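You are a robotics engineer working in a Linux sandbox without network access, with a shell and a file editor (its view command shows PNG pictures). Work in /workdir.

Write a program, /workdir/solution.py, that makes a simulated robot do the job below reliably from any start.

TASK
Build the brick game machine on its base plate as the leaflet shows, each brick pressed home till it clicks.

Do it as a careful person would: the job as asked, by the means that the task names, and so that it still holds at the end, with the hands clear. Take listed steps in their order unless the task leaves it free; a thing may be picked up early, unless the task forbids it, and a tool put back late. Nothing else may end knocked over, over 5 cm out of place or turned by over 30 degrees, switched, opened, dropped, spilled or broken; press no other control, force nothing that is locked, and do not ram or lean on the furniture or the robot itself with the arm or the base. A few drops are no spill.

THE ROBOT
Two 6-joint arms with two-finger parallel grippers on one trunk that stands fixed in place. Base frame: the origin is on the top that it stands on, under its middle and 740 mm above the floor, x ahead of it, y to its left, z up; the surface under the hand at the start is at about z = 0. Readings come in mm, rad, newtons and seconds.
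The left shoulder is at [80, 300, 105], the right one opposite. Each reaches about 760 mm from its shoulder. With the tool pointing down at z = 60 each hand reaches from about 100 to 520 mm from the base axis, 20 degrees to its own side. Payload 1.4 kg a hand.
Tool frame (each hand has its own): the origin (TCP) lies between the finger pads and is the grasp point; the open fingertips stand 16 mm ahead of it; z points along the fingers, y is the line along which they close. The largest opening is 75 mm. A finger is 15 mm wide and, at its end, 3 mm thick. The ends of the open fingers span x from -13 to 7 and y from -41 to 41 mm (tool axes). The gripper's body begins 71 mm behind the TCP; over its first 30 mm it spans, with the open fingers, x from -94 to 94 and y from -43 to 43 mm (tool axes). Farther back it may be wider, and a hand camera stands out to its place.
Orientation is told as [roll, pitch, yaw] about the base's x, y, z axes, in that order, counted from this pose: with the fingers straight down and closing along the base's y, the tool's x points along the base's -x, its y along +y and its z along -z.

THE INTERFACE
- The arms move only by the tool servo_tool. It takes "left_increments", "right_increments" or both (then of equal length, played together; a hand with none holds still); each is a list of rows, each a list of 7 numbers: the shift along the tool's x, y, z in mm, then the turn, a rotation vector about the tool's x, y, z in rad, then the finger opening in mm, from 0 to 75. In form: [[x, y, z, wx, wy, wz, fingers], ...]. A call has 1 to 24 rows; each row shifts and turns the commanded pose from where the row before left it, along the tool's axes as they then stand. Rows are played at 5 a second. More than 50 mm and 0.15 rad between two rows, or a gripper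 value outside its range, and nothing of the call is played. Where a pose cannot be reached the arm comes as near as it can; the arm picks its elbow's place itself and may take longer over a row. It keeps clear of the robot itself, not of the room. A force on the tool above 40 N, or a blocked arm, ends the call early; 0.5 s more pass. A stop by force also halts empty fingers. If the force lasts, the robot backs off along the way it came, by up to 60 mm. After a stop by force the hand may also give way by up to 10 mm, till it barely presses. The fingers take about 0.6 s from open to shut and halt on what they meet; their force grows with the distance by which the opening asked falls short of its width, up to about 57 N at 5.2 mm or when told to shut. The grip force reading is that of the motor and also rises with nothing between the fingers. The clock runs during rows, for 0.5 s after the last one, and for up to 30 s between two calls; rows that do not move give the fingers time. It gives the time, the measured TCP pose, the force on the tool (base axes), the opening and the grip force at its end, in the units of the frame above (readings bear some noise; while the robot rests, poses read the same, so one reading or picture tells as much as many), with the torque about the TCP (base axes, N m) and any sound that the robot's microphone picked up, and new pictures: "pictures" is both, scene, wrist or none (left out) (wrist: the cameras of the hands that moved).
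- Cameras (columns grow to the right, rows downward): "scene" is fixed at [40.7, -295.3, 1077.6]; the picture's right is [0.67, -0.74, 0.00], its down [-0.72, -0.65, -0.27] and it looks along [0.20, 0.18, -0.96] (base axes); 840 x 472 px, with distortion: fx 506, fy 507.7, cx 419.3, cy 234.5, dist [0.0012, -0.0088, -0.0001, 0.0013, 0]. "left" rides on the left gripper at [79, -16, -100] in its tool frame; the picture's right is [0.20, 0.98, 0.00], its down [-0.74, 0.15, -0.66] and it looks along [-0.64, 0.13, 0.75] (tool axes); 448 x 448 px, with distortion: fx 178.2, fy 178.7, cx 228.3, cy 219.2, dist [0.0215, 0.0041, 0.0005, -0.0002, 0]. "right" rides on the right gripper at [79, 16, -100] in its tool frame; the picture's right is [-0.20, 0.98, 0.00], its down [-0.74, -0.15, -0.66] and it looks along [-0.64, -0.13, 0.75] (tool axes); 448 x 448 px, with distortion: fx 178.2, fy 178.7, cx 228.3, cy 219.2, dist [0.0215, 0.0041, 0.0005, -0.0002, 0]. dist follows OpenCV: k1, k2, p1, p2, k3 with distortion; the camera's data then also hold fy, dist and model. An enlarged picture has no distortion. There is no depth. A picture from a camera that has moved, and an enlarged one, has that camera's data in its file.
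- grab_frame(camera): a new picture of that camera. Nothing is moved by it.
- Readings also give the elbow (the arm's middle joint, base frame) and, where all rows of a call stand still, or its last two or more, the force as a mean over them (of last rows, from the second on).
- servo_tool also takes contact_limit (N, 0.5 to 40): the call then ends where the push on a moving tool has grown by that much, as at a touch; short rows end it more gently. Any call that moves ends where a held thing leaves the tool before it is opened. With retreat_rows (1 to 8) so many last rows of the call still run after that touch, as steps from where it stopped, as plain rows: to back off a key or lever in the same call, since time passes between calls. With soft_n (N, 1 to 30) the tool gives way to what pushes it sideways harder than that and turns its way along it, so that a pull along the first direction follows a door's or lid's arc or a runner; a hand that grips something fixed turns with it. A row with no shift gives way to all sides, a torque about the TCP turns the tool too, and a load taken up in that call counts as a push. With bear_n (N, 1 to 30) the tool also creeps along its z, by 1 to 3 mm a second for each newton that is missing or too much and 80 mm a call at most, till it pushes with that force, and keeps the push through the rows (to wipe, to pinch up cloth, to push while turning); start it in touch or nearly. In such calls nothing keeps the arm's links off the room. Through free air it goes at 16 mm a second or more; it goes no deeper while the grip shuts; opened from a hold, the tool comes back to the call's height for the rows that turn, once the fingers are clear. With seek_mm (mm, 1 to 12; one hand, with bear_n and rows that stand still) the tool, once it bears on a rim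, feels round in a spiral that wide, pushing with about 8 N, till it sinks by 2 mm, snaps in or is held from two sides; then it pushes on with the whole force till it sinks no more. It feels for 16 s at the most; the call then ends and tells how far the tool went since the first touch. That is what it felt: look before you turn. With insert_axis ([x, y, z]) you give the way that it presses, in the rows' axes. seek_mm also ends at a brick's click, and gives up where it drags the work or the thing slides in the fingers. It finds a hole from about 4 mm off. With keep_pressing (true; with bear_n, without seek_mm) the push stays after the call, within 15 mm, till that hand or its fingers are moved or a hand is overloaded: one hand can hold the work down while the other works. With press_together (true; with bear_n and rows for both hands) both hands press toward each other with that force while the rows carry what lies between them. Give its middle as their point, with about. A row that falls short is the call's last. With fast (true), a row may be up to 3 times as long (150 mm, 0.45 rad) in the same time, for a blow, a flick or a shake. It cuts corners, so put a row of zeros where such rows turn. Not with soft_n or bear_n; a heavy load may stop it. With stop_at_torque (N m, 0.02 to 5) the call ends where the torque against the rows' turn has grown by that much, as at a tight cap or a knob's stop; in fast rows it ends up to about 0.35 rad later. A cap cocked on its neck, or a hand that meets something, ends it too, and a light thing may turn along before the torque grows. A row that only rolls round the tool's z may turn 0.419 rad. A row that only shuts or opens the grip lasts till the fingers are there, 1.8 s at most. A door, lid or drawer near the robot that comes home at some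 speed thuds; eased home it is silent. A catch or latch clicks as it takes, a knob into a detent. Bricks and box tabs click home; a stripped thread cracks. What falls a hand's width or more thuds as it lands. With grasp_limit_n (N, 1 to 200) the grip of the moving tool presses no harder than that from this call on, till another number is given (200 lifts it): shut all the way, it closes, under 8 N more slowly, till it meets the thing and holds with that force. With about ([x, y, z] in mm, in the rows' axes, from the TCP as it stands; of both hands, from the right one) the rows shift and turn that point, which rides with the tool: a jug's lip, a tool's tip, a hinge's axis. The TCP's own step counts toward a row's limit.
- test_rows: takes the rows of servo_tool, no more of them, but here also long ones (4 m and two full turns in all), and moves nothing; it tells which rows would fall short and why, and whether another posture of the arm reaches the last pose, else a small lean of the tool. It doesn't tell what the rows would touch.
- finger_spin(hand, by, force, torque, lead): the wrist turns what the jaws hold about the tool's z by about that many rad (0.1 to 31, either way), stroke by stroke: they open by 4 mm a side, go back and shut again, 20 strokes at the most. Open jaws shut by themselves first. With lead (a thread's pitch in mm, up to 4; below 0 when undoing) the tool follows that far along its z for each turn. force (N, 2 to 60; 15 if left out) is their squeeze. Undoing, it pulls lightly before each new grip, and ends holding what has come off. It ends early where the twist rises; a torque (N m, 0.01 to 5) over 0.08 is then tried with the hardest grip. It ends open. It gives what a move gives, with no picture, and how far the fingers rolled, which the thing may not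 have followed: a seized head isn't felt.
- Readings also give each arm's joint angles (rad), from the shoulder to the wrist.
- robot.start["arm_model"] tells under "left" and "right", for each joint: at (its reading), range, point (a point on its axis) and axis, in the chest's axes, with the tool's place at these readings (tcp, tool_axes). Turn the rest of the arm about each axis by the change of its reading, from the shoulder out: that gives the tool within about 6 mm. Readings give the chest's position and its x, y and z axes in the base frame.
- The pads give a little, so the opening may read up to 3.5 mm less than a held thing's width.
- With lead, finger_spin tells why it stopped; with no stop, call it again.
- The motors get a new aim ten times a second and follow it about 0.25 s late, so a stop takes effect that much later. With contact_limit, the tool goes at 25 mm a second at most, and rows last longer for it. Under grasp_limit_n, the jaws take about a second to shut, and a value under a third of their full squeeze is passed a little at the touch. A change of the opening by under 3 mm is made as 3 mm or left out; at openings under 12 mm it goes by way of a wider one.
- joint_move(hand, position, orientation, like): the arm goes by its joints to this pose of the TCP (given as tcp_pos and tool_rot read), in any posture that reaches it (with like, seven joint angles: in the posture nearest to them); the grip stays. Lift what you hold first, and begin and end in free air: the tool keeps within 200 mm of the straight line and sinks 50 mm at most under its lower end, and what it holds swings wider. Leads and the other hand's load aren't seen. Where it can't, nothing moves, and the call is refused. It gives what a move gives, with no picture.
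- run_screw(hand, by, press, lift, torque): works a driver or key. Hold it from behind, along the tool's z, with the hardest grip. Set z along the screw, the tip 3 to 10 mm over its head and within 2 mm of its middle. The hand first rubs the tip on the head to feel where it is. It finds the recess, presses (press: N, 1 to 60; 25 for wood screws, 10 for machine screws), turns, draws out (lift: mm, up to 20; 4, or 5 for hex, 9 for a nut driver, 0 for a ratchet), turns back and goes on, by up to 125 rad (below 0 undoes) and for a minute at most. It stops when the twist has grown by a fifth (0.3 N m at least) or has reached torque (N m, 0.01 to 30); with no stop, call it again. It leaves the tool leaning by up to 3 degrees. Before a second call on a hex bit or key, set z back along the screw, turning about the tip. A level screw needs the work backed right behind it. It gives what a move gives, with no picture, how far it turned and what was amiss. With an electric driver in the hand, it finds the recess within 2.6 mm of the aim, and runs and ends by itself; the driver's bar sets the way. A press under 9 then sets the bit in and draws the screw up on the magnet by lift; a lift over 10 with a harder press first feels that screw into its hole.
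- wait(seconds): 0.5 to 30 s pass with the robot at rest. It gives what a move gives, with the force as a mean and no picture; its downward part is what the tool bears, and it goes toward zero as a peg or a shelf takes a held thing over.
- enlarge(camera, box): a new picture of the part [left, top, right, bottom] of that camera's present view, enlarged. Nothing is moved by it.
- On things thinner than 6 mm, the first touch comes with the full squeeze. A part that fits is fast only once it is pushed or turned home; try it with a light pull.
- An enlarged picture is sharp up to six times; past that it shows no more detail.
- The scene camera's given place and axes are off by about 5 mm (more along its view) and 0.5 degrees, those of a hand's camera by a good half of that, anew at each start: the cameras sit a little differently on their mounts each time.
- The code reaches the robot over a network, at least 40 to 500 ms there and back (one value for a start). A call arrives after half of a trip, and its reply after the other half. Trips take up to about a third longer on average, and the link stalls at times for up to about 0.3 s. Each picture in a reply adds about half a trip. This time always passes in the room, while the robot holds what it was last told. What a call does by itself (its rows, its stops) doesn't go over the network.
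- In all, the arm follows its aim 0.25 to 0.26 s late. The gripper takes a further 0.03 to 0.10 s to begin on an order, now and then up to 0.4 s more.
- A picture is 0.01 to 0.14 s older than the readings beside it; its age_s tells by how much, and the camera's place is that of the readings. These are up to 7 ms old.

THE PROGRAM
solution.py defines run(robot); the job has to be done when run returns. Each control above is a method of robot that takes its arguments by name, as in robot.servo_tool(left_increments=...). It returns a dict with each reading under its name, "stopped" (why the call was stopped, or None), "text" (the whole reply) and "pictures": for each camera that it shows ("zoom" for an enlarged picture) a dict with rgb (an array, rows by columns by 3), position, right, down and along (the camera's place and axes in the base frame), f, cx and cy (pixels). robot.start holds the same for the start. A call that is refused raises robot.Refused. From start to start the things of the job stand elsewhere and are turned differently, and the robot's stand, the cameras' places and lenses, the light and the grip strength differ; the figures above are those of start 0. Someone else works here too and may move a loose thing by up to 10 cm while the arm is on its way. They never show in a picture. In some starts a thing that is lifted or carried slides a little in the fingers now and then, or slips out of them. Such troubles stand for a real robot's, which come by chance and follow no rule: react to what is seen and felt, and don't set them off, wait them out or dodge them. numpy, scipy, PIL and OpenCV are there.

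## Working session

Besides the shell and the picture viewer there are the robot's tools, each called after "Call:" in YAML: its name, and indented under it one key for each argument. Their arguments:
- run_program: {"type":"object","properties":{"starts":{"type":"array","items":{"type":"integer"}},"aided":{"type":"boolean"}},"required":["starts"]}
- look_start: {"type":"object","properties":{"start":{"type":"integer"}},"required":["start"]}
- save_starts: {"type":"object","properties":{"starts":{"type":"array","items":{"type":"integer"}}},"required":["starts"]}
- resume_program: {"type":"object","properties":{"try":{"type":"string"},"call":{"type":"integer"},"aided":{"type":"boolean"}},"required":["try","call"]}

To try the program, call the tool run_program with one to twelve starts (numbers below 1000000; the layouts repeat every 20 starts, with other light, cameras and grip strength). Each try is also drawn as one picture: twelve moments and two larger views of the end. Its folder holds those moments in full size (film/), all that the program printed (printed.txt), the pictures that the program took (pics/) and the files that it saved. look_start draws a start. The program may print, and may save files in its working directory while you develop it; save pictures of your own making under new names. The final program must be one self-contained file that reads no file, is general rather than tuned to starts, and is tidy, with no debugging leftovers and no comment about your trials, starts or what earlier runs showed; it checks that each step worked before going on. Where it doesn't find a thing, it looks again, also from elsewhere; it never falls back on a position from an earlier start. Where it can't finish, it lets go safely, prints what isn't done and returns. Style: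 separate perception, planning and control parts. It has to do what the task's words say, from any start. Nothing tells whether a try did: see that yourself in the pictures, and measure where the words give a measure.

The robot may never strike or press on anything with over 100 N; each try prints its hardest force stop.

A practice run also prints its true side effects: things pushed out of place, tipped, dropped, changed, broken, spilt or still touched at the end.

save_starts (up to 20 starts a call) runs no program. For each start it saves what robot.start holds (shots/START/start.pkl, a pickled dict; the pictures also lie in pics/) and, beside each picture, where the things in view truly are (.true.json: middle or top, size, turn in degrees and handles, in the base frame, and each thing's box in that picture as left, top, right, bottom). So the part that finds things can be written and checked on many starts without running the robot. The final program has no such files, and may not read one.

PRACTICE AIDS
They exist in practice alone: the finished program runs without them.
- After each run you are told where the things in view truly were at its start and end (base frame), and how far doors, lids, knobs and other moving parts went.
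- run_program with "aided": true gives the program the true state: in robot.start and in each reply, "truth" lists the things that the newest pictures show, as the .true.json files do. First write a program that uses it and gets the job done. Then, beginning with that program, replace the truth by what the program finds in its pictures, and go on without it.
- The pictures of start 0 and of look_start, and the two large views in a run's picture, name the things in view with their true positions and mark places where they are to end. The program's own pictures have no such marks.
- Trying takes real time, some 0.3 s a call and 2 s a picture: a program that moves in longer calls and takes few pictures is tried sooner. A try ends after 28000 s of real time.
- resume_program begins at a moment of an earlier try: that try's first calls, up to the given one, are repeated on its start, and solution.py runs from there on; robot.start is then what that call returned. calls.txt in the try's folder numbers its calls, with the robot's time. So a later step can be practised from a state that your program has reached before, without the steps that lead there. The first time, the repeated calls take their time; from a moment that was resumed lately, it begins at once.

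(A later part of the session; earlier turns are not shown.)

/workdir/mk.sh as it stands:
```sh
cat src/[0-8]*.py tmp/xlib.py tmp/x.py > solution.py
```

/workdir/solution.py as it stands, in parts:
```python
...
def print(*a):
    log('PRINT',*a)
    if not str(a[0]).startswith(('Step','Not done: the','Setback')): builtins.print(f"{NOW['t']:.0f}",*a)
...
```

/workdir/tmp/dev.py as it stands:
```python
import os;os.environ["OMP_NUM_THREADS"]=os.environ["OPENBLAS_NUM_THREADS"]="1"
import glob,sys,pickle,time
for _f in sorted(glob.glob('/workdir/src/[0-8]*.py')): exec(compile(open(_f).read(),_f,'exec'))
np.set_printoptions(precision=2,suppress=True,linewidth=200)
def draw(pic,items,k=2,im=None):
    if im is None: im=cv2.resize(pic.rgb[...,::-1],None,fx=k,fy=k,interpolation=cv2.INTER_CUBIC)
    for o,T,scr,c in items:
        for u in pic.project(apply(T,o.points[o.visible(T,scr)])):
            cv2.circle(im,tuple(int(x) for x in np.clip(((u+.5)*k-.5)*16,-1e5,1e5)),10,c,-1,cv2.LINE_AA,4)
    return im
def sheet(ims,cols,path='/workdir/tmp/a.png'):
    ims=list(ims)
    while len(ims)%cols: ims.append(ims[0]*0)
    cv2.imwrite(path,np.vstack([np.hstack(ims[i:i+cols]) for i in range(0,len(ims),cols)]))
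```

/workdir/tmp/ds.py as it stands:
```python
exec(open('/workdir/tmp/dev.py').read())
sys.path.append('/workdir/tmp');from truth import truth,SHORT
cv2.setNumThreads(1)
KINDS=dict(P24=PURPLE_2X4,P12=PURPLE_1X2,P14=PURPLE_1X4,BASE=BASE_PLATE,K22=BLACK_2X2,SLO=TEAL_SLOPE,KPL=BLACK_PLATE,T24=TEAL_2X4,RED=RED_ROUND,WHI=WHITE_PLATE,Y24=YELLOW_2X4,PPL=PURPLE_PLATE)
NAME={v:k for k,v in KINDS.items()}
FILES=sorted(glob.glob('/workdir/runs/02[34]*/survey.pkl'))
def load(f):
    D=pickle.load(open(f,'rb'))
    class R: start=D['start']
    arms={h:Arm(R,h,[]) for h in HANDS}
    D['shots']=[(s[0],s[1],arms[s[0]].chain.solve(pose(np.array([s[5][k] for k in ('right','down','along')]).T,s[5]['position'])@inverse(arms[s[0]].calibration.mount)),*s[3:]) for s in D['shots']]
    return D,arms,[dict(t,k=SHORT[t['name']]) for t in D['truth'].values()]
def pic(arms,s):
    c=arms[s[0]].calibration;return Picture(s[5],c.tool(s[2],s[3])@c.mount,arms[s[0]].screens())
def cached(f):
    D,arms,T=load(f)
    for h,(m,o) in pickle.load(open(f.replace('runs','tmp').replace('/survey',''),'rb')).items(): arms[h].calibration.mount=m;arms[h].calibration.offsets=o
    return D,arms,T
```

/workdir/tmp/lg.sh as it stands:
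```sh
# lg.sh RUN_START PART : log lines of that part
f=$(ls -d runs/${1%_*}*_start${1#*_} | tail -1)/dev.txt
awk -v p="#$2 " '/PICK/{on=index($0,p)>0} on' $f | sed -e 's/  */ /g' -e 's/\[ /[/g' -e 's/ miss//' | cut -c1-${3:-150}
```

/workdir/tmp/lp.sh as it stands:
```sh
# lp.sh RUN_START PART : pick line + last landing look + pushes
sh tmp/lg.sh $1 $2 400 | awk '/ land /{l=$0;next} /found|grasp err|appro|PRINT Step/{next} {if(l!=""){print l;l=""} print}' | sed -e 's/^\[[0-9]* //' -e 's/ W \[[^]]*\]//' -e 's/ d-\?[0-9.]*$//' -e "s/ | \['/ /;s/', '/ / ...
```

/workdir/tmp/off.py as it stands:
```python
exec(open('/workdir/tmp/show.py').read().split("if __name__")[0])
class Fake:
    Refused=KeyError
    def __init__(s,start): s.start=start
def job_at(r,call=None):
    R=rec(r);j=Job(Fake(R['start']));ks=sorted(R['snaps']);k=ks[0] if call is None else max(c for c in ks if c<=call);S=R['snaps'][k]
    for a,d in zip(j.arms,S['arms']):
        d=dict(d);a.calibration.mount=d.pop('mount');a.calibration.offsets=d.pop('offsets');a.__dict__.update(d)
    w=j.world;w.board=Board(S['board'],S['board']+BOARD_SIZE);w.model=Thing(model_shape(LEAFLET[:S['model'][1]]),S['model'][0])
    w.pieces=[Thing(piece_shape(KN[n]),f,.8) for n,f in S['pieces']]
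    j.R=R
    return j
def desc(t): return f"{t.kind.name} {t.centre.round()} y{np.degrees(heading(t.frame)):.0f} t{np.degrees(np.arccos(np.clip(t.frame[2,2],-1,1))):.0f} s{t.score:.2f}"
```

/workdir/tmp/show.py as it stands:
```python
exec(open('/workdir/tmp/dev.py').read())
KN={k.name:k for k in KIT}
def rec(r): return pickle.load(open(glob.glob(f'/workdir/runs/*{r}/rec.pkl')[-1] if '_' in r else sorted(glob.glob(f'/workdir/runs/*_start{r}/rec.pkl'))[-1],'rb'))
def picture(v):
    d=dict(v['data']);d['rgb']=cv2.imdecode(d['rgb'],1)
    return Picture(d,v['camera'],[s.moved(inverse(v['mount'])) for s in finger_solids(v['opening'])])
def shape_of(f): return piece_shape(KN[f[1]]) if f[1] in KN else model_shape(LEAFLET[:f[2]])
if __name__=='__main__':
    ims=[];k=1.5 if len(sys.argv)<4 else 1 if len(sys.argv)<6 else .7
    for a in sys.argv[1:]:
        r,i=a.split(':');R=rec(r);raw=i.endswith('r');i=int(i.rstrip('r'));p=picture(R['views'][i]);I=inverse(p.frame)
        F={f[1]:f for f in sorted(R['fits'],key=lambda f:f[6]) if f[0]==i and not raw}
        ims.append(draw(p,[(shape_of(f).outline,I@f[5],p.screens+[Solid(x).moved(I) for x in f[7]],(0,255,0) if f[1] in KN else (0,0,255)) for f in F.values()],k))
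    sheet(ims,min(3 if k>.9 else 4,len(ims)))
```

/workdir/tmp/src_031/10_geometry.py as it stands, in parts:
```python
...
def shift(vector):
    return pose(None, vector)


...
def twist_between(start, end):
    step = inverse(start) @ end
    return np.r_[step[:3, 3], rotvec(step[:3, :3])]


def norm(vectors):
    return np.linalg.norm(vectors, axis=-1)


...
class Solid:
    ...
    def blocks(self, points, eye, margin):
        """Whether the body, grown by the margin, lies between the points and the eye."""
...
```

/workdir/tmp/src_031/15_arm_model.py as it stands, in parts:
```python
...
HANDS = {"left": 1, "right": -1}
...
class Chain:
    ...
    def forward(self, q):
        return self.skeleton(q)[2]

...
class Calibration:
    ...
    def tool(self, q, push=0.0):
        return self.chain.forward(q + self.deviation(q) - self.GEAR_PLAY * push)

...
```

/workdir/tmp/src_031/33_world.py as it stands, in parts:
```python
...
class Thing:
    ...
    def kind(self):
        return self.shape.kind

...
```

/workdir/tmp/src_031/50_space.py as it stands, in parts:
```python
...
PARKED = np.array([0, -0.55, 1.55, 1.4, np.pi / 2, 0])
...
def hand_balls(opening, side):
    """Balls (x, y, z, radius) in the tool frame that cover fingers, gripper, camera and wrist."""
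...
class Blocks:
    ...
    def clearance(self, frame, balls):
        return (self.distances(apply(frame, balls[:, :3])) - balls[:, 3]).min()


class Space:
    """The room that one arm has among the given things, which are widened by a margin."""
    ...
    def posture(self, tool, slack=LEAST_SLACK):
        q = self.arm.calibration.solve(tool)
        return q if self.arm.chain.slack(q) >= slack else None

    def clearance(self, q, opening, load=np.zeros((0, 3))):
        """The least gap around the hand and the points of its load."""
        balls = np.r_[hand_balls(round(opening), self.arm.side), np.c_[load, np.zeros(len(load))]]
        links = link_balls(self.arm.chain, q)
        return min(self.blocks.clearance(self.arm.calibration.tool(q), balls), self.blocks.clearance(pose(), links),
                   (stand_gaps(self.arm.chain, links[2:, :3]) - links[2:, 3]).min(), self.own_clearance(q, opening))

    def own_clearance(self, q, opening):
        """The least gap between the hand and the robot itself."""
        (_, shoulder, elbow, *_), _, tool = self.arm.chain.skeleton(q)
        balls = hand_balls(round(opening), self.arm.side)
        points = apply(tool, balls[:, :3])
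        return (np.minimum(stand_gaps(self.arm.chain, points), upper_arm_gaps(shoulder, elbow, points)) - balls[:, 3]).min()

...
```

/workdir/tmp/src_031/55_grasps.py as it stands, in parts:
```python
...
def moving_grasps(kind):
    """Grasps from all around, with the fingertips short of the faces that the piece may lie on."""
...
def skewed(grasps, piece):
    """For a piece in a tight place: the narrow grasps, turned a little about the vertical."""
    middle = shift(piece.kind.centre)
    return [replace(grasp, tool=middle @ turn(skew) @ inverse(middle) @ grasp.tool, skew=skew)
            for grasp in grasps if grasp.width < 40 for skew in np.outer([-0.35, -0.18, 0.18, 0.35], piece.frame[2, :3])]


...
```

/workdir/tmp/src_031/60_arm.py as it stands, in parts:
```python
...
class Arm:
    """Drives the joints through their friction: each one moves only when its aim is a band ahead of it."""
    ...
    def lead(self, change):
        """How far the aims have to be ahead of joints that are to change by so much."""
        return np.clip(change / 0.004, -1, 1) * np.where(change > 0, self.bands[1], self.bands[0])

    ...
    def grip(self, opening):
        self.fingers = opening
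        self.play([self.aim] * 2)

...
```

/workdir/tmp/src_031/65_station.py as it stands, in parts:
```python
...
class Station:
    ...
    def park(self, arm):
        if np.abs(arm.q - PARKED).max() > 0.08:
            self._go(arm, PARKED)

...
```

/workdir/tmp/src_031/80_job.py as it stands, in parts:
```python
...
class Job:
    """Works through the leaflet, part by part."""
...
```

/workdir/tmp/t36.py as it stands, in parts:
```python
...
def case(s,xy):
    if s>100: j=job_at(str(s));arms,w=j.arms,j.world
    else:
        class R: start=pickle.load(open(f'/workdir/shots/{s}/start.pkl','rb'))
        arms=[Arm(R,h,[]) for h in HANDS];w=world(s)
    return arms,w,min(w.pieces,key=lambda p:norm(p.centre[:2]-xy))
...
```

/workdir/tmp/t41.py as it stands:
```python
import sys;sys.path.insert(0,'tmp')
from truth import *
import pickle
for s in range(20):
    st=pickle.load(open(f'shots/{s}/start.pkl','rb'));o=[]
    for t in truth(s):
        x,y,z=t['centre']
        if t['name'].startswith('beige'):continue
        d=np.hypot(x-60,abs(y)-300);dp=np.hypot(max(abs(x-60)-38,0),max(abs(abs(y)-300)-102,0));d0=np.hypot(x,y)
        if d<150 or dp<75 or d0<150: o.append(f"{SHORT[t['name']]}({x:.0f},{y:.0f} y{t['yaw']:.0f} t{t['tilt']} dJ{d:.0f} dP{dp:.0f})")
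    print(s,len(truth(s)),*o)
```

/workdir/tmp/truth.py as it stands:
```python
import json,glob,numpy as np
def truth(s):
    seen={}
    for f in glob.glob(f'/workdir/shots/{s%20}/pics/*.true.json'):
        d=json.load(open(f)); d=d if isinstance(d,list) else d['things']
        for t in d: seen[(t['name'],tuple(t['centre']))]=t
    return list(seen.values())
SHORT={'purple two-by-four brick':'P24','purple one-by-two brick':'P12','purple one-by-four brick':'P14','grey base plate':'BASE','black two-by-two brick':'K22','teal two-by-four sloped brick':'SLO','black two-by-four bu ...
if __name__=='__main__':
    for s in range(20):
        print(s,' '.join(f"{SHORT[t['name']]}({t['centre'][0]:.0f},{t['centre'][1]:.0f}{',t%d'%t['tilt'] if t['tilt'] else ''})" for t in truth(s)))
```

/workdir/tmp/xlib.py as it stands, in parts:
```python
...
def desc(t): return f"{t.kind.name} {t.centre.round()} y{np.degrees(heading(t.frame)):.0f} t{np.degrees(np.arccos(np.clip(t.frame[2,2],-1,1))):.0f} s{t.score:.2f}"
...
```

```bash
cd /workdir && tail -32 runs/029_start200/solution.py | cut -c1-220; head -c 1500 runs/029_start200/printed.txt; python3 - <<'E'
import pickle,glob
for f in glob.glob('runs/029*/tr.pkl'):
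    d=pickle.load(open(f,'rb'));print(f,[type(x) for x in d],[len(x) for x in d])
d=pickle.load(open('runs/029_start200/tr.pkl','rb'))
x=[y for y in d if isinstance(y,list)][0]
for y in x[:4]: print(str(y)[:600])
E
cat tmp/t20.py | head -24 | cut -c1-200
```

```text
        d=dict(d);a.calibration.mount=d.pop('mount');a.calibration.offsets=d.pop('offsets');a.__dict__.update(d)
    w=j.world;w.board=Board(S['board'],S['board']+BOARD_SIZE);w.model=Thing(model_shape(S['model'][1]),S['model'][0]);K={k.name:k for k in KIT}
    w.pieces=[Thing(piece_shape(K[n]),f,.8) for n,f in S['pieces']]
@wrapm(None,'run')
def _(o,robot):
    try: o(Spy(robot))
    except KeyboardInterrupt: print('LIMIT')
    except Exception: print(traceback.format_exc()[-900:])
    finally:
        builtins.print('built',JOB[0].built,'t',round(NOW['t']),'cpu',round(time.process_time()));REC['snaps']=SNAPS;REC['start']=robot.start;pickle.dump(REC,open('rec.pkl','wb'))
LIMIT=2200;RESUME=None;DEVLOOK=False
def run(robot):
    j=Job(robot);st=j.station
    for a in j.arms: st.park(a)
    rng=np.random.default_rng(int(abs(robot.start['left_tcp_pos'][2]*10+robot.start['pictures']['left']['f']*100)))
    out=[]
    while len(out)<350:
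        a=j.arms[rng.integers(2)];o=[b for b in j.arms if b is not a][0]
        T=tool_pose([rng.uniform(60,330),a.side*rng.uniform(-260,460),rng.uniform(15,90)],rng.uniform(-3.2,3.2),rng.uniform(-.8,.5),rng.uniform(-.3,.3))
        q=a.chain.solve(T)
        if a.chain.slack(q)<.05: continue
        op=float(rng.choice([30,45,75]))
        balls=hand_balls(round(op),a.side)
        B=stand_blocks(j.arms)+arm_blocks(o.chain,PARKED)
        c=min(Blocks(B+arm_blocks(a.chain,q)[:1]).clearance(T,balls),Blocks(B).clearance(pose(),link_balls(a.chain,q)))
        if not -25<c<60: continue
        mid=np.r_[q[0],PARKED[1:5],q[5]]
        P=[a.chain.forward(x) for x in [*np.linspace(a.aim,mid,4),*np.linspace(mid,q,4)[1:]]]
        try: x=robot.test_rows(**{a.hand+'_increments':[[*twist_between(u,v).tolist(),op] for u,v in zip(P,P[1:])]})
        except robot.Refused as e: continue
        out.append((a.hand,q,op,x['text']))
    pickle.dump((robot.start,out),open('tr.pkl','wb'))
runs/029_start0/tr.pkl [<class 'dict'>, <class 'list'>] [23, 350]
runs/029_start217/tr.pkl [<class 'dict'>, <class 'list'>] [23, 350]
runs/029_start200/tr.pkl [<class 'dict'>, <class 'list'>] [23, 350]
('left', array([ 0.79722012, -0.73974757,  2.59586964,  1.2600005 ,  1.6148637 ,
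        0.43612811]), 30.0, "left hand would fall short: row 6 (row 6: the arm would meet the robot's body; short by 43.0 mm and 0.052 rad; no clear posture reaches the last pose from here)")
('right', array([ 0.93033444, -0.01206495,  2.20281803,  0.83943655,  1.22013353,
       -0.51359527]), 30.0, 'every row is in reach')
('left', array([1.32712768, 0.81832498, 0.83212003, 1.47106143, 1.60461221,
       0.58218396]), 30.0, 'every row is in reach')
('left', array([ 1.35279765,  0.06743783,  2.00393252,  0.6483911 ,  1.67662128,
       -0.37603109]), 30.0, 'every row is in reach')
exec(open('/workdir/tmp/ds.py').read())
from multiprocessing import Pool
def world(s):
    T=[dict(t,k=SHORT[t['name']]) for t in truth(s)];b=[t for t in T if t['k']=='BASE'][0]
    # board from which pieces stand on it
    best=max(((x,y) for x in range(160,240,3) for y in np.arange(-440,-360,5)+b['centre'][1]),key=lambda c:sum((min(0,d) if t['foot_top_z'][0]>7 else -abs(d+5)*.3 if 3<t['tilt']<50 else min(0,-d-10)) 
    w=World(Board(np.array(best),np.array(best)+BOARD_SIZE),Thing(model_shape(LEAFLET[:1]),pose(rot(Z*np.radians(b['yaw'])),[*b['centre'][:2],9])))
    for t in T:
        if t['k'] in('BASE','BRD'):continue
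        sh=piece_shape(KINDS[t['k']]);c=np.array(t['centre']);R=turn(Z*np.radians(t['yaw']+(90 if t['k']=='SLO' or t['k']=='RED' else 0)))
        if t['tilt']>50:R=R@turn(X*np.pi/2*(1 if s%2 else -1))
        elif t['tilt']>3:R=turn(np.array([-Y,X,Y,-X])[np.r_[c[:2]-w.board.low,w.board.high-c[:2]].argmin()]*np.radians(t['tilt']))@R
        w.pieces.append(Thing(sh,shift(c)@R@shift(-sh.centre)))
    return w
def one(s):
    class R: start=pickle.load(open(f'/workdir/shots/{s}/start.pkl','rb'))
    arms=[Arm(R,h,[]) for h in HANDS];w=world(s);t0=time.time();w.model.frame=best_heading(arms,w);o=f'{s} y{np.degrees(heading(w.model.frame))+90:.0f} {time.time()-t0:.0f}s '
    for n,part in enumerate(LEAFLET[1:],1):
        w.model.shape=model_shape(LEAFLET[:n])
        if not any(p.kind is part.kind for p in w.pieces):continue
        for i in range(4):
            m=Planner(arms,w,part,collections.Counter()).next_move()
            if m is None:o+=f'!!{NAME[part.kind]}{n}';break
            if m.spot is None:w.pieces.remove(m.piece);o+=f'{m.arm.hand[0]}{m.cost:.0f}';break
```

```bash
cd /workdir && python3 tmp/t41.py | cut -c1-230; cat tmp/ds.py | head -12 | cut -c1-200; grep -h "board" runs/031_start224/dev.txt | head -2 | cut -c1-250
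```

```text
0 16 P12(89,-455 y110 t0 dJ158 dP53)
1 16
2 16 RED(100,133 y-161 t0 dJ172 dP65)
3 16
4 16 P12(94,-429 y9 t0 dJ133 dP27) P12(135,-310 y59 t0 dJ76 dP37) RED(113,-54 y41 t0 dJ252 dP145)
5 16 P12(90,-126 y-175 t0 dJ177 dP72) P12(98,-48 y-1 t0 dJ255 dP150) RED(140,156 y-12 t0 dJ165 dP59)
6 16 RED(161,-235 y-92 t90 dJ120 dP63) P14(81,146 y-159 t0 dJ155 dP52)
7 16 P12(132,6 y-158 t0 dJ303 dP195) P14(111,-152 y-98 t0 dJ157 dP48)
8 16 P12(177,-350 y-33 t0 dJ127 dP79) WHI(187,-256 y-3 t0 dJ134 dP89)
9 16 RED(135,144 y-172 t0 dJ173 dP65) WHI(138,-135 y-75 t0 dJ183 dP75)
10 16 WHI(102,147 y-172 t0 dJ159 dP51)
11 16 P14(96,-459 y2 t0 dJ163 dP57) RED(187,-228 y-60 t0 dJ146 dP89)
12 16 P14(146,-349 y-105 t0 dJ99 dP48) RED(144,189 y52 t0 dJ139 dP47) P14(124,78 y135 t0 dJ231 dP123)
13 16
14 16 WHI(150,-291 y11 t0 dJ90 dP52)
15 16 RED(141,232 y-72 t0 dJ106 dP43)
16 16 P12(161,-268 y149 t18 dJ106 dP63) P14(154,-437 y78 t90 dJ166 dP66)
17 16
18 16 P12(61,-126 y-17 t0 dJ174 dP72) P14(184,-303 y110 t0 dJ124 dP86)
19 16 RED(114,186 y128 t0 dJ126 dP20)
exec(open('/workdir/tmp/dev.py').read())
sys.path.append('/workdir/tmp');from truth import truth,SHORT
cv2.setNumThreads(1)
KINDS=dict(P24=PURPLE_2X4,P12=PURPLE_1X2,P14=PURPLE_1X4,BASE=BASE_PLATE,K22=BLACK_2X2,SLO=TEAL_SLOPE,KPL=BLACK_PLATE,T24=TEAL_2X4,RED=RED_ROUND,WHI=WHITE_PLATE,Y24=YELLOW_2X4,PPL=PURPLE_PLATE)
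NAME={v:k for k,v in KINDS.items()}
FILES=sorted(glob.glob('/workdir/runs/02[34]*/survey.pkl'))
def load(f):
    D=pickle.load(open(f,'rb'))
    class R: start=D['start']
    arms={h:Arm(R,h,[]) for h in HANDS}
    D['shots']=[(s[0],s[1],arms[s[0]].chain.solve(pose(np.array([s[5][k] for k in ('right','down','along')]).T,s[5]['position'])@inverse(arms[s[0]].calibration.mount)),*s[3:]) for s in D['shots']]
    return D,arms,[dict(t,k=SHORT[t['name']]) for t in D['truth'].values()]
[168 c95 v41] board [ 238.5 -607.5] offsets [array([-36.12,  -6.37,  -6.39, -18.6 ,  -2.89,   4.39]), array([ 28.95,  -4.11, -21.52, -85.89,   5.89,  12.49])]
```

Call:
save_starts:
  starts: [224,244]

```text
shots/224: start.pkl, pics/000_scene.true.json, pics/000_right.true.json, pics/000_left.true.json
shots/244: start.pkl, pics/000_scene.true.json, pics/000_right.true.json, pics/000_left.true.json
```

```bash
cd /workdir && cat tmp/truth.py; python3 - <<'E'
import sys;sys.path.insert(0,'tmp')
from truth import *
for s in (4,224,244):
    print(s,[(SHORT[t['name']],[round(x) for x in t['centre']]) for t in truth(s)][:7])
E
sed -n 1,30p runs/031_start224/dev.txt | cut -c1-140
```

```text
import json,glob,numpy as np
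def truth(s):
    seen={}
    for f in glob.glob(f'/workdir/shots/{s%20}/pics/*.true.json'):
        d=json.load(open(f)); d=d if isinstance(d,list) else d['things']
        for t in d: seen[(t['name'],tuple(t['centre']))]=t
    return list(seen.values())
SHORT={'purple two-by-four brick':'P24','purple one-by-two brick':'P12','purple one-by-four brick':'P14','grey base plate':'BASE','black two-by-two brick':'K22','teal two-by-four sloped brick':'SLO','black two-by-four building plate':'KPL','teal two-by-four brick':'T24','red round brick':'RED','white one-by-two building plate':'WHI','yellow two-by-four brick':'Y24','purple two-by-four building plate':'PPL','beige project board':'BRD'}
if __name__=='__main__':
    for s in range(20):
        print(s,' '.join(f"{SHORT[t['name']]}({t['centre'][0]:.0f},{t['centre'][1]:.0f}{',t%d'%t['tilt'] if t['tilt'] else ''})" for t in truth(s)))
4 [('BASE', [381, -220, 14]), ('P24', [344, 196, 17]), ('P24', [508, 108, 21]), ('K22', [340, 131, 21]), ('P24', [457, 201, 18]), ('P12', [94, -429, 12]), ('P12', [135, -310, 12])]
224 [('BASE', [381, -220, 14]), ('P24', [344, 196, 17]), ('P24', [508, 108, 21]), ('K22', [340, 131, 21]), ('P24', [457, 201, 18]), ('P12', [94, -429, 12]), ('P12', [135, -310, 12])]
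244 [('BASE', [381, -220, 14]), ('P24', [344, 196, 17]), ('P24', [508, 108, 21]), ('K22', [340, 131, 21]), ('P24', [457, 201, 18]), ('P12', [94, -429, 12]), ('P12', [135, -310, 12])]
[5 c5 v0] mount 0.53
[10 c9 v1] mount 0.54
[168 c95 v41] board [ 238.5 -607.5] offsets [array([-36.12,  -6.37,  -6.39, -18.6 ,  -2.89,   4.39]), array([ 28.95,  -4.11, -21.52, -85.89,
[168 c95 v41]    purple 1x2 brick [ 160. -307.   13.] y60 t1 s0.98
[168 c95 v41]    purple 2x4 plate [495.  34.  13.] y90 t0 s0.97
[168 c95 v41]    purple 2x4 brick [519. 122.  19.] y161 t1 s0.96
[168 c95 v41]    purple 1x4 brick [ 183. -544.   12.] y92 t0 s0.96
[168 c95 v41]    teal 2x4 brick [ 383. -335.   20.] y91 t1 s0.96
[168 c95 v41]    purple 2x4 brick [379. -75.  18.] y50 t0 s0.95
[168 c95 v41]    yellow 2x4 brick [ 379. -551.   20.] y172 t0 s0.95
[168 c95 v41]    purple 1x2 brick [ 121. -432.   11.] y11 t0 s0.94
[168 c95 v41]    teal sloped brick [ 450. -537.   19.] y-83 t1 s0.93
[168 c95 v41]    purple 2x4 brick [ 510. -235.   19.] y98 t0 s0.92
[168 c95 v41]    red round brick [130. -53.  10.] y6 t0 s0.91
[168 c95 v41]    purple 1x4 brick [285. -49.  20.] y74 t0 s0.91
[168 c95 v41]    white 1x2 plate [170.  -5.   6.] y9 t1 s0.87
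[168 c95 v41]    purple 2x4 brick [351. 206.  13.] y2 t22 s0.86
[168 c95 v41]    purple 2x4 brick [465. 213.  13.] y75 t11 s0.85
[168 c95 v41]    black 2x2 brick [350. 141.  18.] y78 t0 s0.84
[168 c95 v41]    black 2x4 plate [ 414. -454.   16.] y126 t1 s0.82
[168 c95 v41]    grey base plate [ 403. -211.   14.] y-78 t0 s0.00
[168 c95 v41] PICK #1 purple 2x4 brick [379. -75.  18.] y50 t0 s0.95 right cost 2.0 facing 0 pitch -0.15 studs False skew 0.00 None
[203 c97 v42]   found ['purple 2x4 brick [379. -74.  19.] y50 t1 s0.98']
[215 c110 v44]   grasp err [-0.54 -0.89 -1.07  0.12  0.38  0.29] pulses 7 s0.84
[219 c114 v45]   held 30.6 0.76 [-0.29  0.1  -1.08  0.19 -0.39  0.05]
[221 c116 v46]      appro 0 miss [-0.74  0.01 30.14 -0.24  1.14 -0.01] 0.71 0.88 F [ 6.7  2.2 -0.1] W [ 386.4 -214.1   13.6] [-0.6 -0.4] d0.
[224 c119 v47]      land 0 miss [0.41 2.35 5.3  0.84 0.19 0.41] 0.72 0.85 F [0.1 1.1 2.5] W [ 387.2 -213.4   14.2] [-0.7 -0.4] d-0.0
[225 c121 v48]      land 0 miss [0.39 0.63 5.37 0.47 0.19 0.39] 0.71 0.84 F [-3.7 -0.2 -1.7] W [ 386.8 -213.2   13.8] [-0.7 -0.5] d0.0
[226 c123 v49]      land 0 miss [-0.21  0.42  6.47  0.16  0.39  0.14] 0.71 0.83 F [2.3 1.2 0.1] W [ 386.8 -213.3   13.4] [-0.7 -0.4] d-0.0
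[228 c125 v50]      land 0 miss [ 0.36 -0.82  6.4  -0.12  0.2   0.12] 0.71 0.84 F [1.1 0.9 0.3] W [ 387.2 -213.8   13.7] [-0.5 -0.4] d0.1
```

```bash
cd /workdir && python3 - <<'E'
import sys,json,glob;sys.path.insert(0,'tmp')
from truth import SHORT
for s in (4,224,244):
    seen={}
    for f in sorted(glob.glob(f'shots/{s}/pics/*.true.json')):
        d=json.load(open(f)); d=d if isinstance(d,list) else d['things']
        for t in d: seen[(t['name'],tuple(t['centre']))]=t
    print(s,sorted([(SHORT[t['name']],[round(x) for x in t['centre']]) for t in seen.values()])[:8])
E
```

```text
4 [('BASE', [381, -220, 14]), ('K22', [340, 131, 21]), ('KPL', [383, -462, 14]), ('P12', [94, -429, 12]), ('P12', [135, -310, 12]), ('P14', [151, -543, 12]), ('P24', [344, 196, 17]), ('P24', [363, -84, 21])]
224 [('BASE', [381, -220, 14]), ('K22', [340, 131, 21]), ('KPL', [383, -462, 14]), ('P12', [94, -429, 12]), ('P14', [151, -543, 12]), ('P14', [270, -56, 21]), ('P24', [344, 196, 17]), ('P24', [363, -84, 21])]
244 [('BASE', [381, -220, 14]), ('K22', [340, 131, 21]), ('KPL', [383, -462, 14]), ('P12', [94, -429, 12]), ('P14', [151, -543, 12]), ('P14', [270, -56, 21]), ('P24', [344, 196, 17]), ('P24', [363, -84, 21])]
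```

```bash
cd /workdir && cat > tmp/t50.py <<'E'
exec(open('/workdir/tmp/t36.py').read().split("if __name__")[0])
HARD=[(4,(135,-310)),(4,(94,-429)),(6,(161,-235)),(8,(177,-350)),(8,(187,-256)),(12,(146,-349)),(12,(144,189)),(14,(150,-291)),(15,(141,232)),(16,(161,-268)),(16,(154,-437)),(18,(184,-303)),(19,(114,186)),(11,(187,-228))]
def one(c):
    s,xy=c;arms,w,p=case(s,xy);out=[]
    for a in arms:
        sp=Space(a,arms,w,[t for t in w.things if t is p.kind or t is not p and norm(t.centre-p.centre)>150],2.)
        G=moving_grasps(p.kind);G=G+skewed(G,p)
        res=[]
        for g in G:
            T=p.frame@g.tool
            if T[2,2]>-.35 or abs(T[2,1])>.47: continue
            if p.kind.form=='round' and (abs(T[2,1])>.2 or norm(g.skew)>0):continue
            q=sp.posture(T);q2=sp.posture(shift(42*Z)@T)
            if q is None or q2 is None: continue
            balls=np.r_[hand_balls(round(g.opening),a.side)]
            if sp.blocks.clearance(a.calibration.tool(q),balls)<-3:continue
            own=min(sp.own_clearance(q,g.opening),sp.own_clearance(q2,g.opening))
            if own<-25:continue
            res.append((s,xy,a.hand,q,q2,round(g.opening),own,g.facing,g.pitch,norm(g.skew),T[2,2]))
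        rng=np.random.default_rng(0);out+=[res[i] for i in rng.permutation(len(res))[:70]]
        print(s,desc(p),a.hand,len(res),np.round(sorted(r[6] for r in res)[-5:]),flush=True)
    return out
R=sum(Pool(2).map(one,HARD,1),[]);print(len(R));pickle.dump(R,open('/workdir/tmp/cand.pkl','wb'))
E
python3 tmp/t50.py
```

```text
4 purple 1x2 brick [  94. -429.   12.] y9 t0 s0.00 left 0 []
4 purple 1x2 brick [ 135. -310.   12.] y59 t0 s0.00 left 0 []
4 purple 1x2 brick [ 135. -310.   12.] y59 t0 s0.00 right 39 [-1.  0.  1.  3.  3.]
4 purple 1x2 brick [  94. -429.   12.] y9 t0 s0.00 right 95 [10. 11. 11. 13. 14.]
8 purple 1x2 brick [ 177. -350.   12.] y-33 t0 s0.00 left 0 []
6 red round brick [ 161. -235.    8.] y-2 t90 s0.00 left 1 [-2.]
6 red round brick [ 161. -235.    8.] y-2 t90 s0.00 right 6 [-6. -5.  1. 20. 25.]
8 purple 1x2 brick [ 177. -350.   12.] y-33 t0 s0.00 right 94 [33. 35. 36. 38. 43.]
8 white 1x2 plate [ 187. -256.    5.] y-3 t0 s0.00 left 13 [18. 18. 19. 20. 25.]
12 purple 1x4 brick [ 146. -349.   12.] y-105 t0 s0.00 left 0 []
12 purple 1x4 brick [ 146. -349.   12.] y-105 t0 s0.00 right 64 [ 6.  8.  8. 11. 12.]
8 white 1x2 plate [ 187. -256.    5.] y-3 t0 s0.00 right 99 [37. 42. 42. 49. 57.]
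14 white 1x2 plate [ 150. -291.    5.] y11 t0 s0.00 left 0 []
12 red round brick [144. 189.  12.] y142 t0 s0.00 left 80 [26. 28. 29. 31. 31.]
14 white 1x2 plate [ 150. -291.    5.] y11 t0 s0.00 right 66 [3. 4. 4. 7. 8.]
12 red round brick [144. 189.  12.] y142 t0 s0.00 right 28 [24. 24. 24. 25. 25.]
16 purple 1x2 brick [ 161. -268.   17.] y148 t18 s0.00 left 6 [ 3. 12. 13. 14. 29.]
15 red round brick [141. 232.  12.] y18 t0 s0.00 left 68 [18. 21. 22. 24. 24.]
15 red round brick [141. 232.  12.] y18 t0 s0.00 right 10 [ 2.  7. 14. 14. 17.]
16 purple 1x4 brick [ 154. -437.    8.] y78 t90 s0.00 left 0 []
16 purple 1x2 brick [ 161. -268.   17.] y148 t18 s0.00 right 49 [19. 22. 22. 26. 26.]
16 purple 1x4 brick [ 154. -437.    8.] y78 t90 s0.00 right 10 [23. 24. 25. 48. 49.]
18 purple 1x4 brick [ 184. -303.   21.] y110 t0 s0.00 left 5 [-1. -1.  9. 16. 17.]
18 purple 1x4 brick [ 184. -303.   21.] y110 t0 s0.00 right 75 [49. 49. 49. 50. 50.]
19 red round brick [114. 186.  12.] y-142 t0 s0.00 left 65 [4. 5. 6. 6. 7.]
11 red round brick [ 187. -228.   12.] y30 t0 s0.00 left 18 [40. 40. 42. 45. 51.]
19 red round brick [114. 186.  12.] y-142 t0 s0.00 right 28 [5. 8. 8. 9. 9.]
11 red round brick [ 187. -228.   12.] y30 t0 s0.00 right 87 [51. 60. 62. 62. 66.]
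896
```

```bash
cd /workdir && cat > tmp/x.py <<'E'
LIMIT=9e9;RESUME=None;DEVLOOK=False
def run(robot):
    j=Job(robot);st=j.station
    for a in j.arms: st.park(a)
    R=pickle.load(open('/workdir/tmp/cand.pkl','rb'));out=[]
    k=int(abs(robot.start['left_tcp_pos'][2]*10+robot.start['pictures']['left']['f']*100))
    R=sorted(R,key=lambda r:(r[2],r[5]))
    for r in R:
        s,xy,hand,q,q2,op=r[:6];a=[b for b in j.arms if b.hand==hand][0]
        if a.fingers!=op:
            if abs(a.fingers-op)<4: a.grip(60)
            a.grip(op)
        mid=np.r_[q2[0],PARKED[1:5],q2[5]]
        Q=[*np.linspace(a.aim,mid,3),*np.linspace(mid,q2,4)[1:]];Q+=[Q[-1]+.85*a.lead(Q[-1]-mid),q2,q,q+a.lead(q-q2),q,q+a.lead(a.SHOULDER)]
        P=[a.chain.forward(x) for x in Q]
        try: x=robot.test_rows(**{a.hand+'_increments':[[*twist_between(u,v).tolist(),op] for u,v in zip(P,P[1:])]})
        except robot.Refused as e: out.append((r,Q,a.opening,'REF'+str(e)));continue
        out.append((r,Q,a.opening,x['text']))
    pickle.dump((robot.start,out),open('tr.pkl','wb'))
E
sh mk.sh
```

```text
(no output)
```

Call:
run_program:
  starts: [4]

```text
start 4: the program ran to its end; ended at 130 s after 913 calls; force stops 0; side effects: none; picture: runs/033_start4/film.png
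truly, at the start (base frame, mm): grey base plate middle [381.0, -220.0, 14.0], turned -79.0 degrees; purple two-by-four brick middle [344.0, 196.0, 17.0], turned -180.0 degrees; purple two-by-four brick middle [508.0, 108.0, 21.0], turned -21.0 degrees; black two-by-two brick middle [340.0, 131.0, 21.0], turned 77.0 degrees; purple two-by-four brick middle [457.0, 201.0, 18.0], turned 73.0 degrees; purple one-by-two brick middle [94.0, -429.0, 12.0], turned 9.0 degrees; purple one-by-two brick middle [135.0, -310.0, 12.0], turned 59.0 degrees; purple two-by-four brick middle [489.0, -247.0, 21.0], turned -84.0 degrees; purple two-by-four brick middle [363.0, -84.0, 21.0], turned 48.0 degrees; purple one-by-four brick middle [151.0, -543.0, 12.0], turned 91.0 degrees; teal two-by-four sloped brick middle [418.0, -545.0, 21.0], turned -175.0 degrees; black two-by-four building plate middle [383.0, -462.0, 14.0], turned 125.0 degrees; red round brick middle [113.0, -54.0, 12.0], turned 41.0 degrees; white one-by-two building plate middle [154.0, -9.0, 5.0], turned -173.0 degrees; teal two-by-four brick middle [359.0, -343.0, 21.0], turned 89.0 degrees; yellow two-by-four brick middle [347.0, -557.0, 21.0], turned -9.0 degrees
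truly, at the end (base frame, mm): grey base plate middle [381.0, -220.0, 14.0], turned -79.0 degrees; purple two-by-four brick middle [344.0, 196.0, 17.0], turned -180.0 degrees; purple two-by-four brick middle [508.0, 108.0, 21.0], turned -21.0 degrees; black two-by-two brick middle [340.0, 131.0, 21.0], turned 77.0 degrees; purple two-by-four brick middle [457.0, 201.0, 18.0], turned 73.0 degrees; purple one-by-two brick middle [94.0, -429.0, 12.0], turned 9.0 degrees; purple one-by-two brick middle [135.0, -310.0, 12.0], turned 59.0 degrees; purple two-by-four brick middle [489.0, -247.0, 21.0], turned -84.0 degrees; purple two-by-four brick middle [363.0, -84.0, 21.0], turned 48.0 degrees; purple one-by-four brick middle [151.0, -543.0, 12.0], turned 91.0 degrees; teal two-by-four sloped brick middle [418.0, -545.0, 21.0], turned -175.0 degrees; black two-by-four building plate middle [383.0, -462.0, 14.0], turned 125.0 degrees; red round brick middle [113.0, -54.0, 12.0], turned 41.0 degrees; white one-by-two building plate middle [154.0, -9.0, 5.0], turned -173.0 degrees; teal two-by-four brick middle [359.0, -343.0, 21.0], turned 89.0 degrees; yellow two-by-four brick middle [347.0, -557.0, 21.0], turned -9.0 degrees
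```

```bash
cd /workdir && cp tmp/x0.py tmp/x.py && sh mk.sh && cat > tmp/t51.py <<'E'
exec(open('/workdir/tmp/ds.py').read())
import re
start,out=pickle.load(open('/workdir/runs/033_start4/tr.pkl','rb'))
class R: pass
R.start=start
arms={h:Arm(R,h,[]) for h in HANDS}
def bad(t): return set(int(x) for x in re.findall(r'\d+',t.split('(')[0])) if 'short' in t else set()
if __name__=='__main__':
  print(*list({re.sub(r'[\d.]+','N',o[3]):o[3] for o in out}.values())[:8],sep='\n')
  G=collections.defaultdict(list)
  for r,Q,op,t in out:G[r[0],r[1],r[2]].append((r,bad(t)))
  for k,v in sorted(G.items()):
    ok=[r for r,b in v if not b];ok2=[r for r,b in v if not b&{7,8}];ok3=[r for r,b in v if not b&{7,8,11}]
    print(k,len(v),'all ok',len(ok),'static ok',len(ok2),'J2lead ok',len(ok3),'own of ok',np.round(sorted(r[6] for r in ok)[:3]),'own of bad',np.round(sorted(r[6] for r,b in v if b)[-3:]))
E
python3 tmp/t51.py | cut -c1-330
```

```text
left hand would fall short: row 9, 11 (row 9: the arm would meet the other arm; short by 7.0 mm and 0.017 rad; no clear posture reaches the last pose from here; it does with the tool turned by [0.105, 0.14, -0.192] rad about the base axes)
every row is in reach
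left hand would fall short: row 8, 9, 10, 11 (row 8: the arm would meet the robot's body; short by 35.0 mm and 0.0 rad; no clear posture reaches the last pose from here)
left hand would fall short: row 6, 8, 9, 10, 11 (row 6: the arm would meet the robot's body; short by 7.0 mm and 0.017 rad; no clear posture reaches the last pose from here; it does with the tool turned by [0.0, 0.244, 0.087] rad about the base axes)
left hand would fall short: row 9 (row 9: the arm would meet the robot's body; short by 6.0 mm and 0.017 rad; no clear posture reaches the last pose from here; it does with the tool turned by [0.227, 0.122, 0.052] rad about the base axes)
left hand would fall short: row 9 (row 9: the arm would meet the robot's body; short by 5.0 mm and 0.017 rad; another posture of the arm reaches the last pose)
left hand would fall short: row 9, 11 (row 9: the arm would meet the robot's body; short by 9.0 mm and 0.017 rad; no clear posture reaches the last pose from here; it does with the tool turned by [-0.227, 0.122, 0.0] rad about the base axes)
left hand would fall short: row 8, 9, 10, 11 (row 8: the arm would meet the robot's body; short by 13.0 mm and 0.0 rad; no clear posture reaches the last pose from here; it does with the tool turned by [0.07, 0.244, 0.0] rad about the base axes)
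(4, (94, -429), 'right') 70 all ok 19 static ok 24 J2lead ok 22 own of ok [-10.  -9.  -7.] own of bad [-4. -3. -0.]
(4, (135, -310), 'right') 39 all ok 4 static ok 5 J2lead ok 5 own of ok [-1.  1.  3.] own of bad [-3. -3.  0.]
(6, (161, -235), 'left') 1 all ok 0 static ok 1 J2lead ok 0 own of ok [] own of bad [-2.]
(6, (161, -235), 'right') 6 all ok 2 static ok 2 J2lead ok 2 own of ok [20. 25.] own of bad [-6. -5.  1.]
(8, (177, -350), 'right') 70 all ok 52 static ok 53 J2lead ok 53 own of ok [-7. -6. -5.] own of bad [ 5.  5. 15.]
(8, (187, -256), 'left') 13 all ok 9 static ok 9 J2lead ok 9 own of ok [14. 15. 16.] own of bad [ 5. 13. 18.]
(8, (187, -256), 'right') 70 all ok 50 static ok 52 J2lead ok 50 own of ok [2. 8. 9.] own of bad [3. 5. 5.]
(11, (187, -228), 'left') 18 all ok 13 static ok 13 J2lead ok 13 own of ok [15. 20. 24.] own of bad [-5. -5.  4.]
(11, (187, -228), 'right') 70 all ok 55 static ok 57 J2lead ok 56 own of ok [2. 2. 7.] own of bad [ 0.  7. 28.]
(12, (144, 189), 'left') 70 all ok 48 static ok 52 J2lead ok 51 own of ok [-13. -11. -11.] own of bad [ 7.  9. 13.]
(12, (144, 189), 'right') 28 all ok 24 static ok 25 J2lead ok 25 own of ok [-4. -3.  0.] own of bad [-19.  -7.  11.]
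(12, (146, -349), 'right') 64 all ok 9 static ok 10 J2lead ok 10 own of ok [3. 4. 4.] own of bad [-0.  2.  2.]
(14, (150, -291), 'right') 66 all ok 2 static ok 3 J2lead ok 3 own of ok [7. 8.] own of bad [3. 4. 4.]
(15, (141, 232), 'left') 68 all ok 21 static ok 22 J2lead ok 22 own of ok [-3. -3.  1.] own of bad [3. 4. 9.]
(15, (141, 232), 'right') 10 all ok 5 static ok 6 J2lead ok 5 own of ok [ 1.  7. 14.] own of bad [-5. -2.  2.]
(16, (154, -437), 'right') 10 all ok 5 static ok 5 J2lead ok 5 own of ok [23. 24. 25.] own of bad [-10.  -8.   7.]
(16, (161, -268), 'left') 6 all ok 5 static ok 6 J2lead ok 5 own of ok [ 3. 12. 13.] own of bad [-1.]
(16, (161, -268), 'right') 49 all ok 19 static ok 21 J2lead ok 20 own of ok [-14. -12.   0.] own of bad [-2.  1.  2.]
(18, (184, -303), 'left') 5 all ok 3 static ok 3 J2lead ok 3 own of ok [ 9. 16. 17.] own of bad [-1. -1.]
(18, (184, -303), 'right') 70 all ok 58 static ok 58 J2lead ok 58 own of ok [-12.   3.   5.] own of bad [1. 1. 2.]
(19, (114, 186), 'left') 65 all ok 24 static ok 28 J2lead ok 27 own of ok [-9. -9. -8.] own of bad [-7. -5. -4.]
(19, (114, 186), 'right') 28 all ok 14 static ok 20 J2lead ok 15 own of ok [-5. -4. -1.] own of bad [-3. -3. -3.]
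```

```bash
cd /workdir && sed -n '529,533p;537,538p' runs/031_start224/calls.txt | cut -c1-260; grep -h SHORT runs/031*/dev.txt | sed -e 's/.*arm can: //' | cut -c1-170 | awk '{k=$NF; c[k]++; if(c[k]<4)print}'; sh tmp/lp.sh 031_220 12 130 | head -70
```

```text
529 770.5 s joint_move
530 774.9 s servo_tool
531 775.8 s joint_move
532 776.7 s servo_tool
533 778.1 s servo_tool
537 794.5 s servo_tool
538 795.3 s joint_move
row 3 (row 3: the arm would meet the robot's body; short by 9.0 mm and 0.0 rad)"] ['pick_up', 'close_in', 'slide']
row 1 (row 1: the arm would meet the robot's body; short by 9.0 mm and 0.017 rad)"] ['align', 'nudge', '<lambda>']
row 3 (row 3: the arm would meet the robot's body; short by 10.0 mm and 0.0 rad)"] ['pick_up', 'close_in', 'slide']
row 1 (row 1: the arm would meet the robot's body; short by 13.0 mm and 0.052 rad)"] ['align', 'nudge', '<lambda>']
row 2 (row 2: the arm would meet the robot's body; short by 9.0 mm and 0.0 rad)"] ['pick_up', 'close_in', 'slide']
row 1 (row 1: the arm would meet the robot's body; short by 7.0 mm and 0.017 rad)"] ['align', 'nudge', '<lambda>']
row 2 (row 2: the arm would meet the robot's body; short by 11.0 mm and 0.035 rad)"] ['travel', '_go', 'follow']
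row 1 (row 1: the arm would meet the robot's body; short by 10.0 mm and 0.035 rad)"] ['travel', '_go', 'follow']
row 21 (row 21: the arm would meet the robot's body; short by 18.0 mm and 0.052 rad)"] ['travel', '_go', 'follow']
c1086 v318] PICK [146. -53. 8.] y137 t1 s0.91 right cost 4.6 facing 3 pitch -0.15 studs True skew 0.00 None
c1106 v324] PRINT Setback: the fingers did not come into line with the white 1x2 plate
c1110 v324] PICK [149. -53. 8.] y138 t1 s0.91 right cost 5.6 facing 3 pitch -0.15 studs True skew 0.00 None
c1125 v328] held 24.1 0.63 [0.03 -2.67 -0.27 0.15 -0.22 -0.19]
c1138 v334] land 0 [0.12 0.06 3.2 1.21 0.41 0.47] 0.70 0.63 F [-3.2 -0.8 1. ] [-0.1 -0.4]
c1140 v335] push 3.5 [0.12 0.07 2.81 1.3 0.21 0.56] 0.67 0.64 F [-2.7 0.1 3.1] [-0.1 -0.3]
c1142 v336] push 5.0 [0.1 0.11 1.88 1.46 0.55 0.38] 0.71 0.64 F [-2.1 -0.2 3.5] [-0.1 -0.4]
c1144 v337] push 7.0 [-0.06 0.09 0.43 1.69 1.56 -0.32] 0.62 0.65 F [-2.5 -0.7 6.1] [-0.2 -0.4]
c1146 v338] push 9.0 [-0.06 0.06 0.37 1.61 1.26 -0.31] 0.59 0.65 F [-1.8 -0.7 8.8] [-0.2 -0.4]
c1148 v339] run 0 [0. 0.12 0.41 1.48 1.13 -0.11] 0.69 0.64 F [1.3 0.2 1.7] [-0. -0.3]
c1152 v339] SEATED white 1x2 plate
c1161 v340] HEARD click press_with_fingertips press
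c1161 v340] tip 3.0 F [-4.4 -1.1 2.7] [7.3 -40.6 80.7]
c1165 v340] FINGERTIP white 1x2 plate [8. -40. 81.] True
c1174 v341] tip 4.0 F [-5.6 -1.3 3.3] [-0.4 -24.4 73.7]
c1175 v341] tip 9.0 F [-4.8 -2.2 10.9] [0.1 -24.3 73.4]
c1176 v341] HEARD pop press_with_fingertips press
c1176 v341] tip 14.0 F [-3.4 -0.9 15.1] [0.1 -24.5 72.9]
c1180 v341] FINGERTIP black 2x4 plate [-0. -24. 74.] False
c1188 v342] tip 4.0 F [-3.2 -2. 2.2] [-16.5 -24.7 73.5]
c1189 v342] HEARD click, pop press_with_fingertips press
c1189 v342] tip 9.0 F [-1.5 -1.2 8.3] [-17. -24.9 73.3]
c1193 v342] FINGERTIP black 2x4 plate [-16. -24. 74.] True
c1200 v343] tip 4.0 F [-5.3 -2. 4.5] [14.4 -24.2 74. ]
c1201 v343] HEARD click, pop press_with_fingertips press
c1201 v343] tip 9.0 F [-4.5 -1.6 8.7] [14. -24.1 73.7]
c1205 v343] FINGERTIP black 2x4 plate [16. -24. 74.] True
c1213 v344] HEARD click press_with_fingertips press
c1213 v344] tip 4.0 F [-3.3 -0.7 4.1] [0.7 24.2 87.1]
c1215 v344] HEARD pop press_with_fingertips swing
c1217 v344] FINGERTIP purple 1x4 brick [0. 24. 87.] True
c1227 v345] tip 4.0 F [-4.7 -0.9 3.4] [-16.3 24. 87.4]
c1228 v345] tip 9.0 F [-3.6 -2.6 8.9] [-16.4 23.7 87. ]
c1229 v345] tip 14.0 F [-2. -1.4 12.9] [-16.2 23.5 86.5]
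c1230 v345] tip 19.0 F [-4.1 -1.9 19.2] [-16.5 23. 85. ]
c1231 v345] tip 24.0 F [-3.1 -1.6 23.3] [-16.6 22.8 82.6]
c1237 v345] FINGERTIP purple 1x4 brick [-16. 24. 87.] False
c1244 v346] tip 4.0 F [-4.9 -1.8 3.4] [14.6 23.8 86.2]
c1245 v346] tip 9.0 F [-5.2 -1.1 6.8] [14.6 23.6 85.8]
c1246 v346] tip 14.0 F [-2.5 -1.2 13.9] [14.5 23.7 85.5]
c1247 v346] tip 19.0 F [-4. 0.3 18. ] [15. 23.7 84.2]
c1248 v346] tip 24.0 F [-3.7 -1.9 22.9] [14.2 23.1 81.8]
c1253 v346] FINGERTIP purple 1x4 brick [16. 24. 87.] False
c1261 v347] tip 4.0 F [-5.4 -2.1 3.8] [0.8 -0.3 83.1]
c1262 v347] tip 9.0 F [-4.2 -2.1 9.6] [1.3 -0.3 82.7]
c1263 v347] tip 14.0 F [-4.3 -1.5 14.3] [1.6 -0.3 82.3]
c1264 v347] tip 19.0 F [-2.7 -0.4 19.4] [1.7 -0.7 80.7]
c1265 v347] tip 24.0 F [-2.8 -2.2 22.9] [1.3 -0.7 78.9]
c1266 v347] tip 29.0 F [-3.6 0. 27.1] [1.5 -2.3 77.1]
c1267 v347] tip 34.0 F [-3. -2.4 33.9] [0.9 -2.6 76.5]
c1272 v347] FINGERTIP teal sloped brick [0. 0. 87.] False
c1272 v347] inspect_model
```

```bash
cd /workdir && sh tmp/lg.sh 031_234 12 200 | head -20; sh tmp/lg.sh 031_234 10 200 | tail -32 | grep -v "found \[\]" | cut -c1-170; python3 tmp/show.py 234:384 234:408
```

```text
[2014 c1255 v383] PICK #12 white 1x2 plate [146. -291. 7.] y12 t1 s0.77 right cost 16.6 facing 3 pitch 0.35 studs False skew 0.35 [310. -20. 9.]
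[2028 c1256 v383] SHORT ["right hand out of reach, approached as far as the arm can: row 9 (row 9: the arm would meet the robot's body; short by 16.0 mm and 0.07 rad)"] ['travel', '_go', 'follow']
[2029 c1257 v383] PRINT Setback: the right arm fell short of its aim
[2029 c1257 v383] PICK #12 white 1x2 plate [146. -291. 7.] y12 t1 s0.77 right cost 17.3 facing 0 pitch 0.52 studs False skew 0.35 [310. -20. 9.]
[2044 c1260 v384] found ['white 1x2 plate [144. -289. 5.] y12 t178 s0.73']
[2044 c1260 v384] PRINT Setback: the white 1x2 plate does not lie as it was seen before
[2051 c1264 v384] search_table
[2174 c1315 v407] found []
[2174 c1315 v407] found []
[2174 c1315 v407] found []
[2174 c1315 v407] found []
[2174 c1315 v407] found []
[2174 c1315 v407] found []
[2174 c1315 v407] found []
[2174 c1315 v407] found []
[2174 c1315 v407] found ['white 1x2 plate [146. -292. 6.] y12 t2 s0.81']
[2174 c1315 v407] found []
[2174 c1315 v407] found ['white 1x2 plate [146. -293. 6.] y11 t1 s0.77']
[2174 c1315 v407] found []
[2174 c1315 v407] found []
[1825 c1159 v343] search_table
[1950 c1212 v368] found ['black 2x4 plate [475. -464. 11.] y164 t1 s0.75']
[1950 c1212 v368] found ['black 2x4 plate [479. -467. 10.] y164 t0 s0.67']
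```

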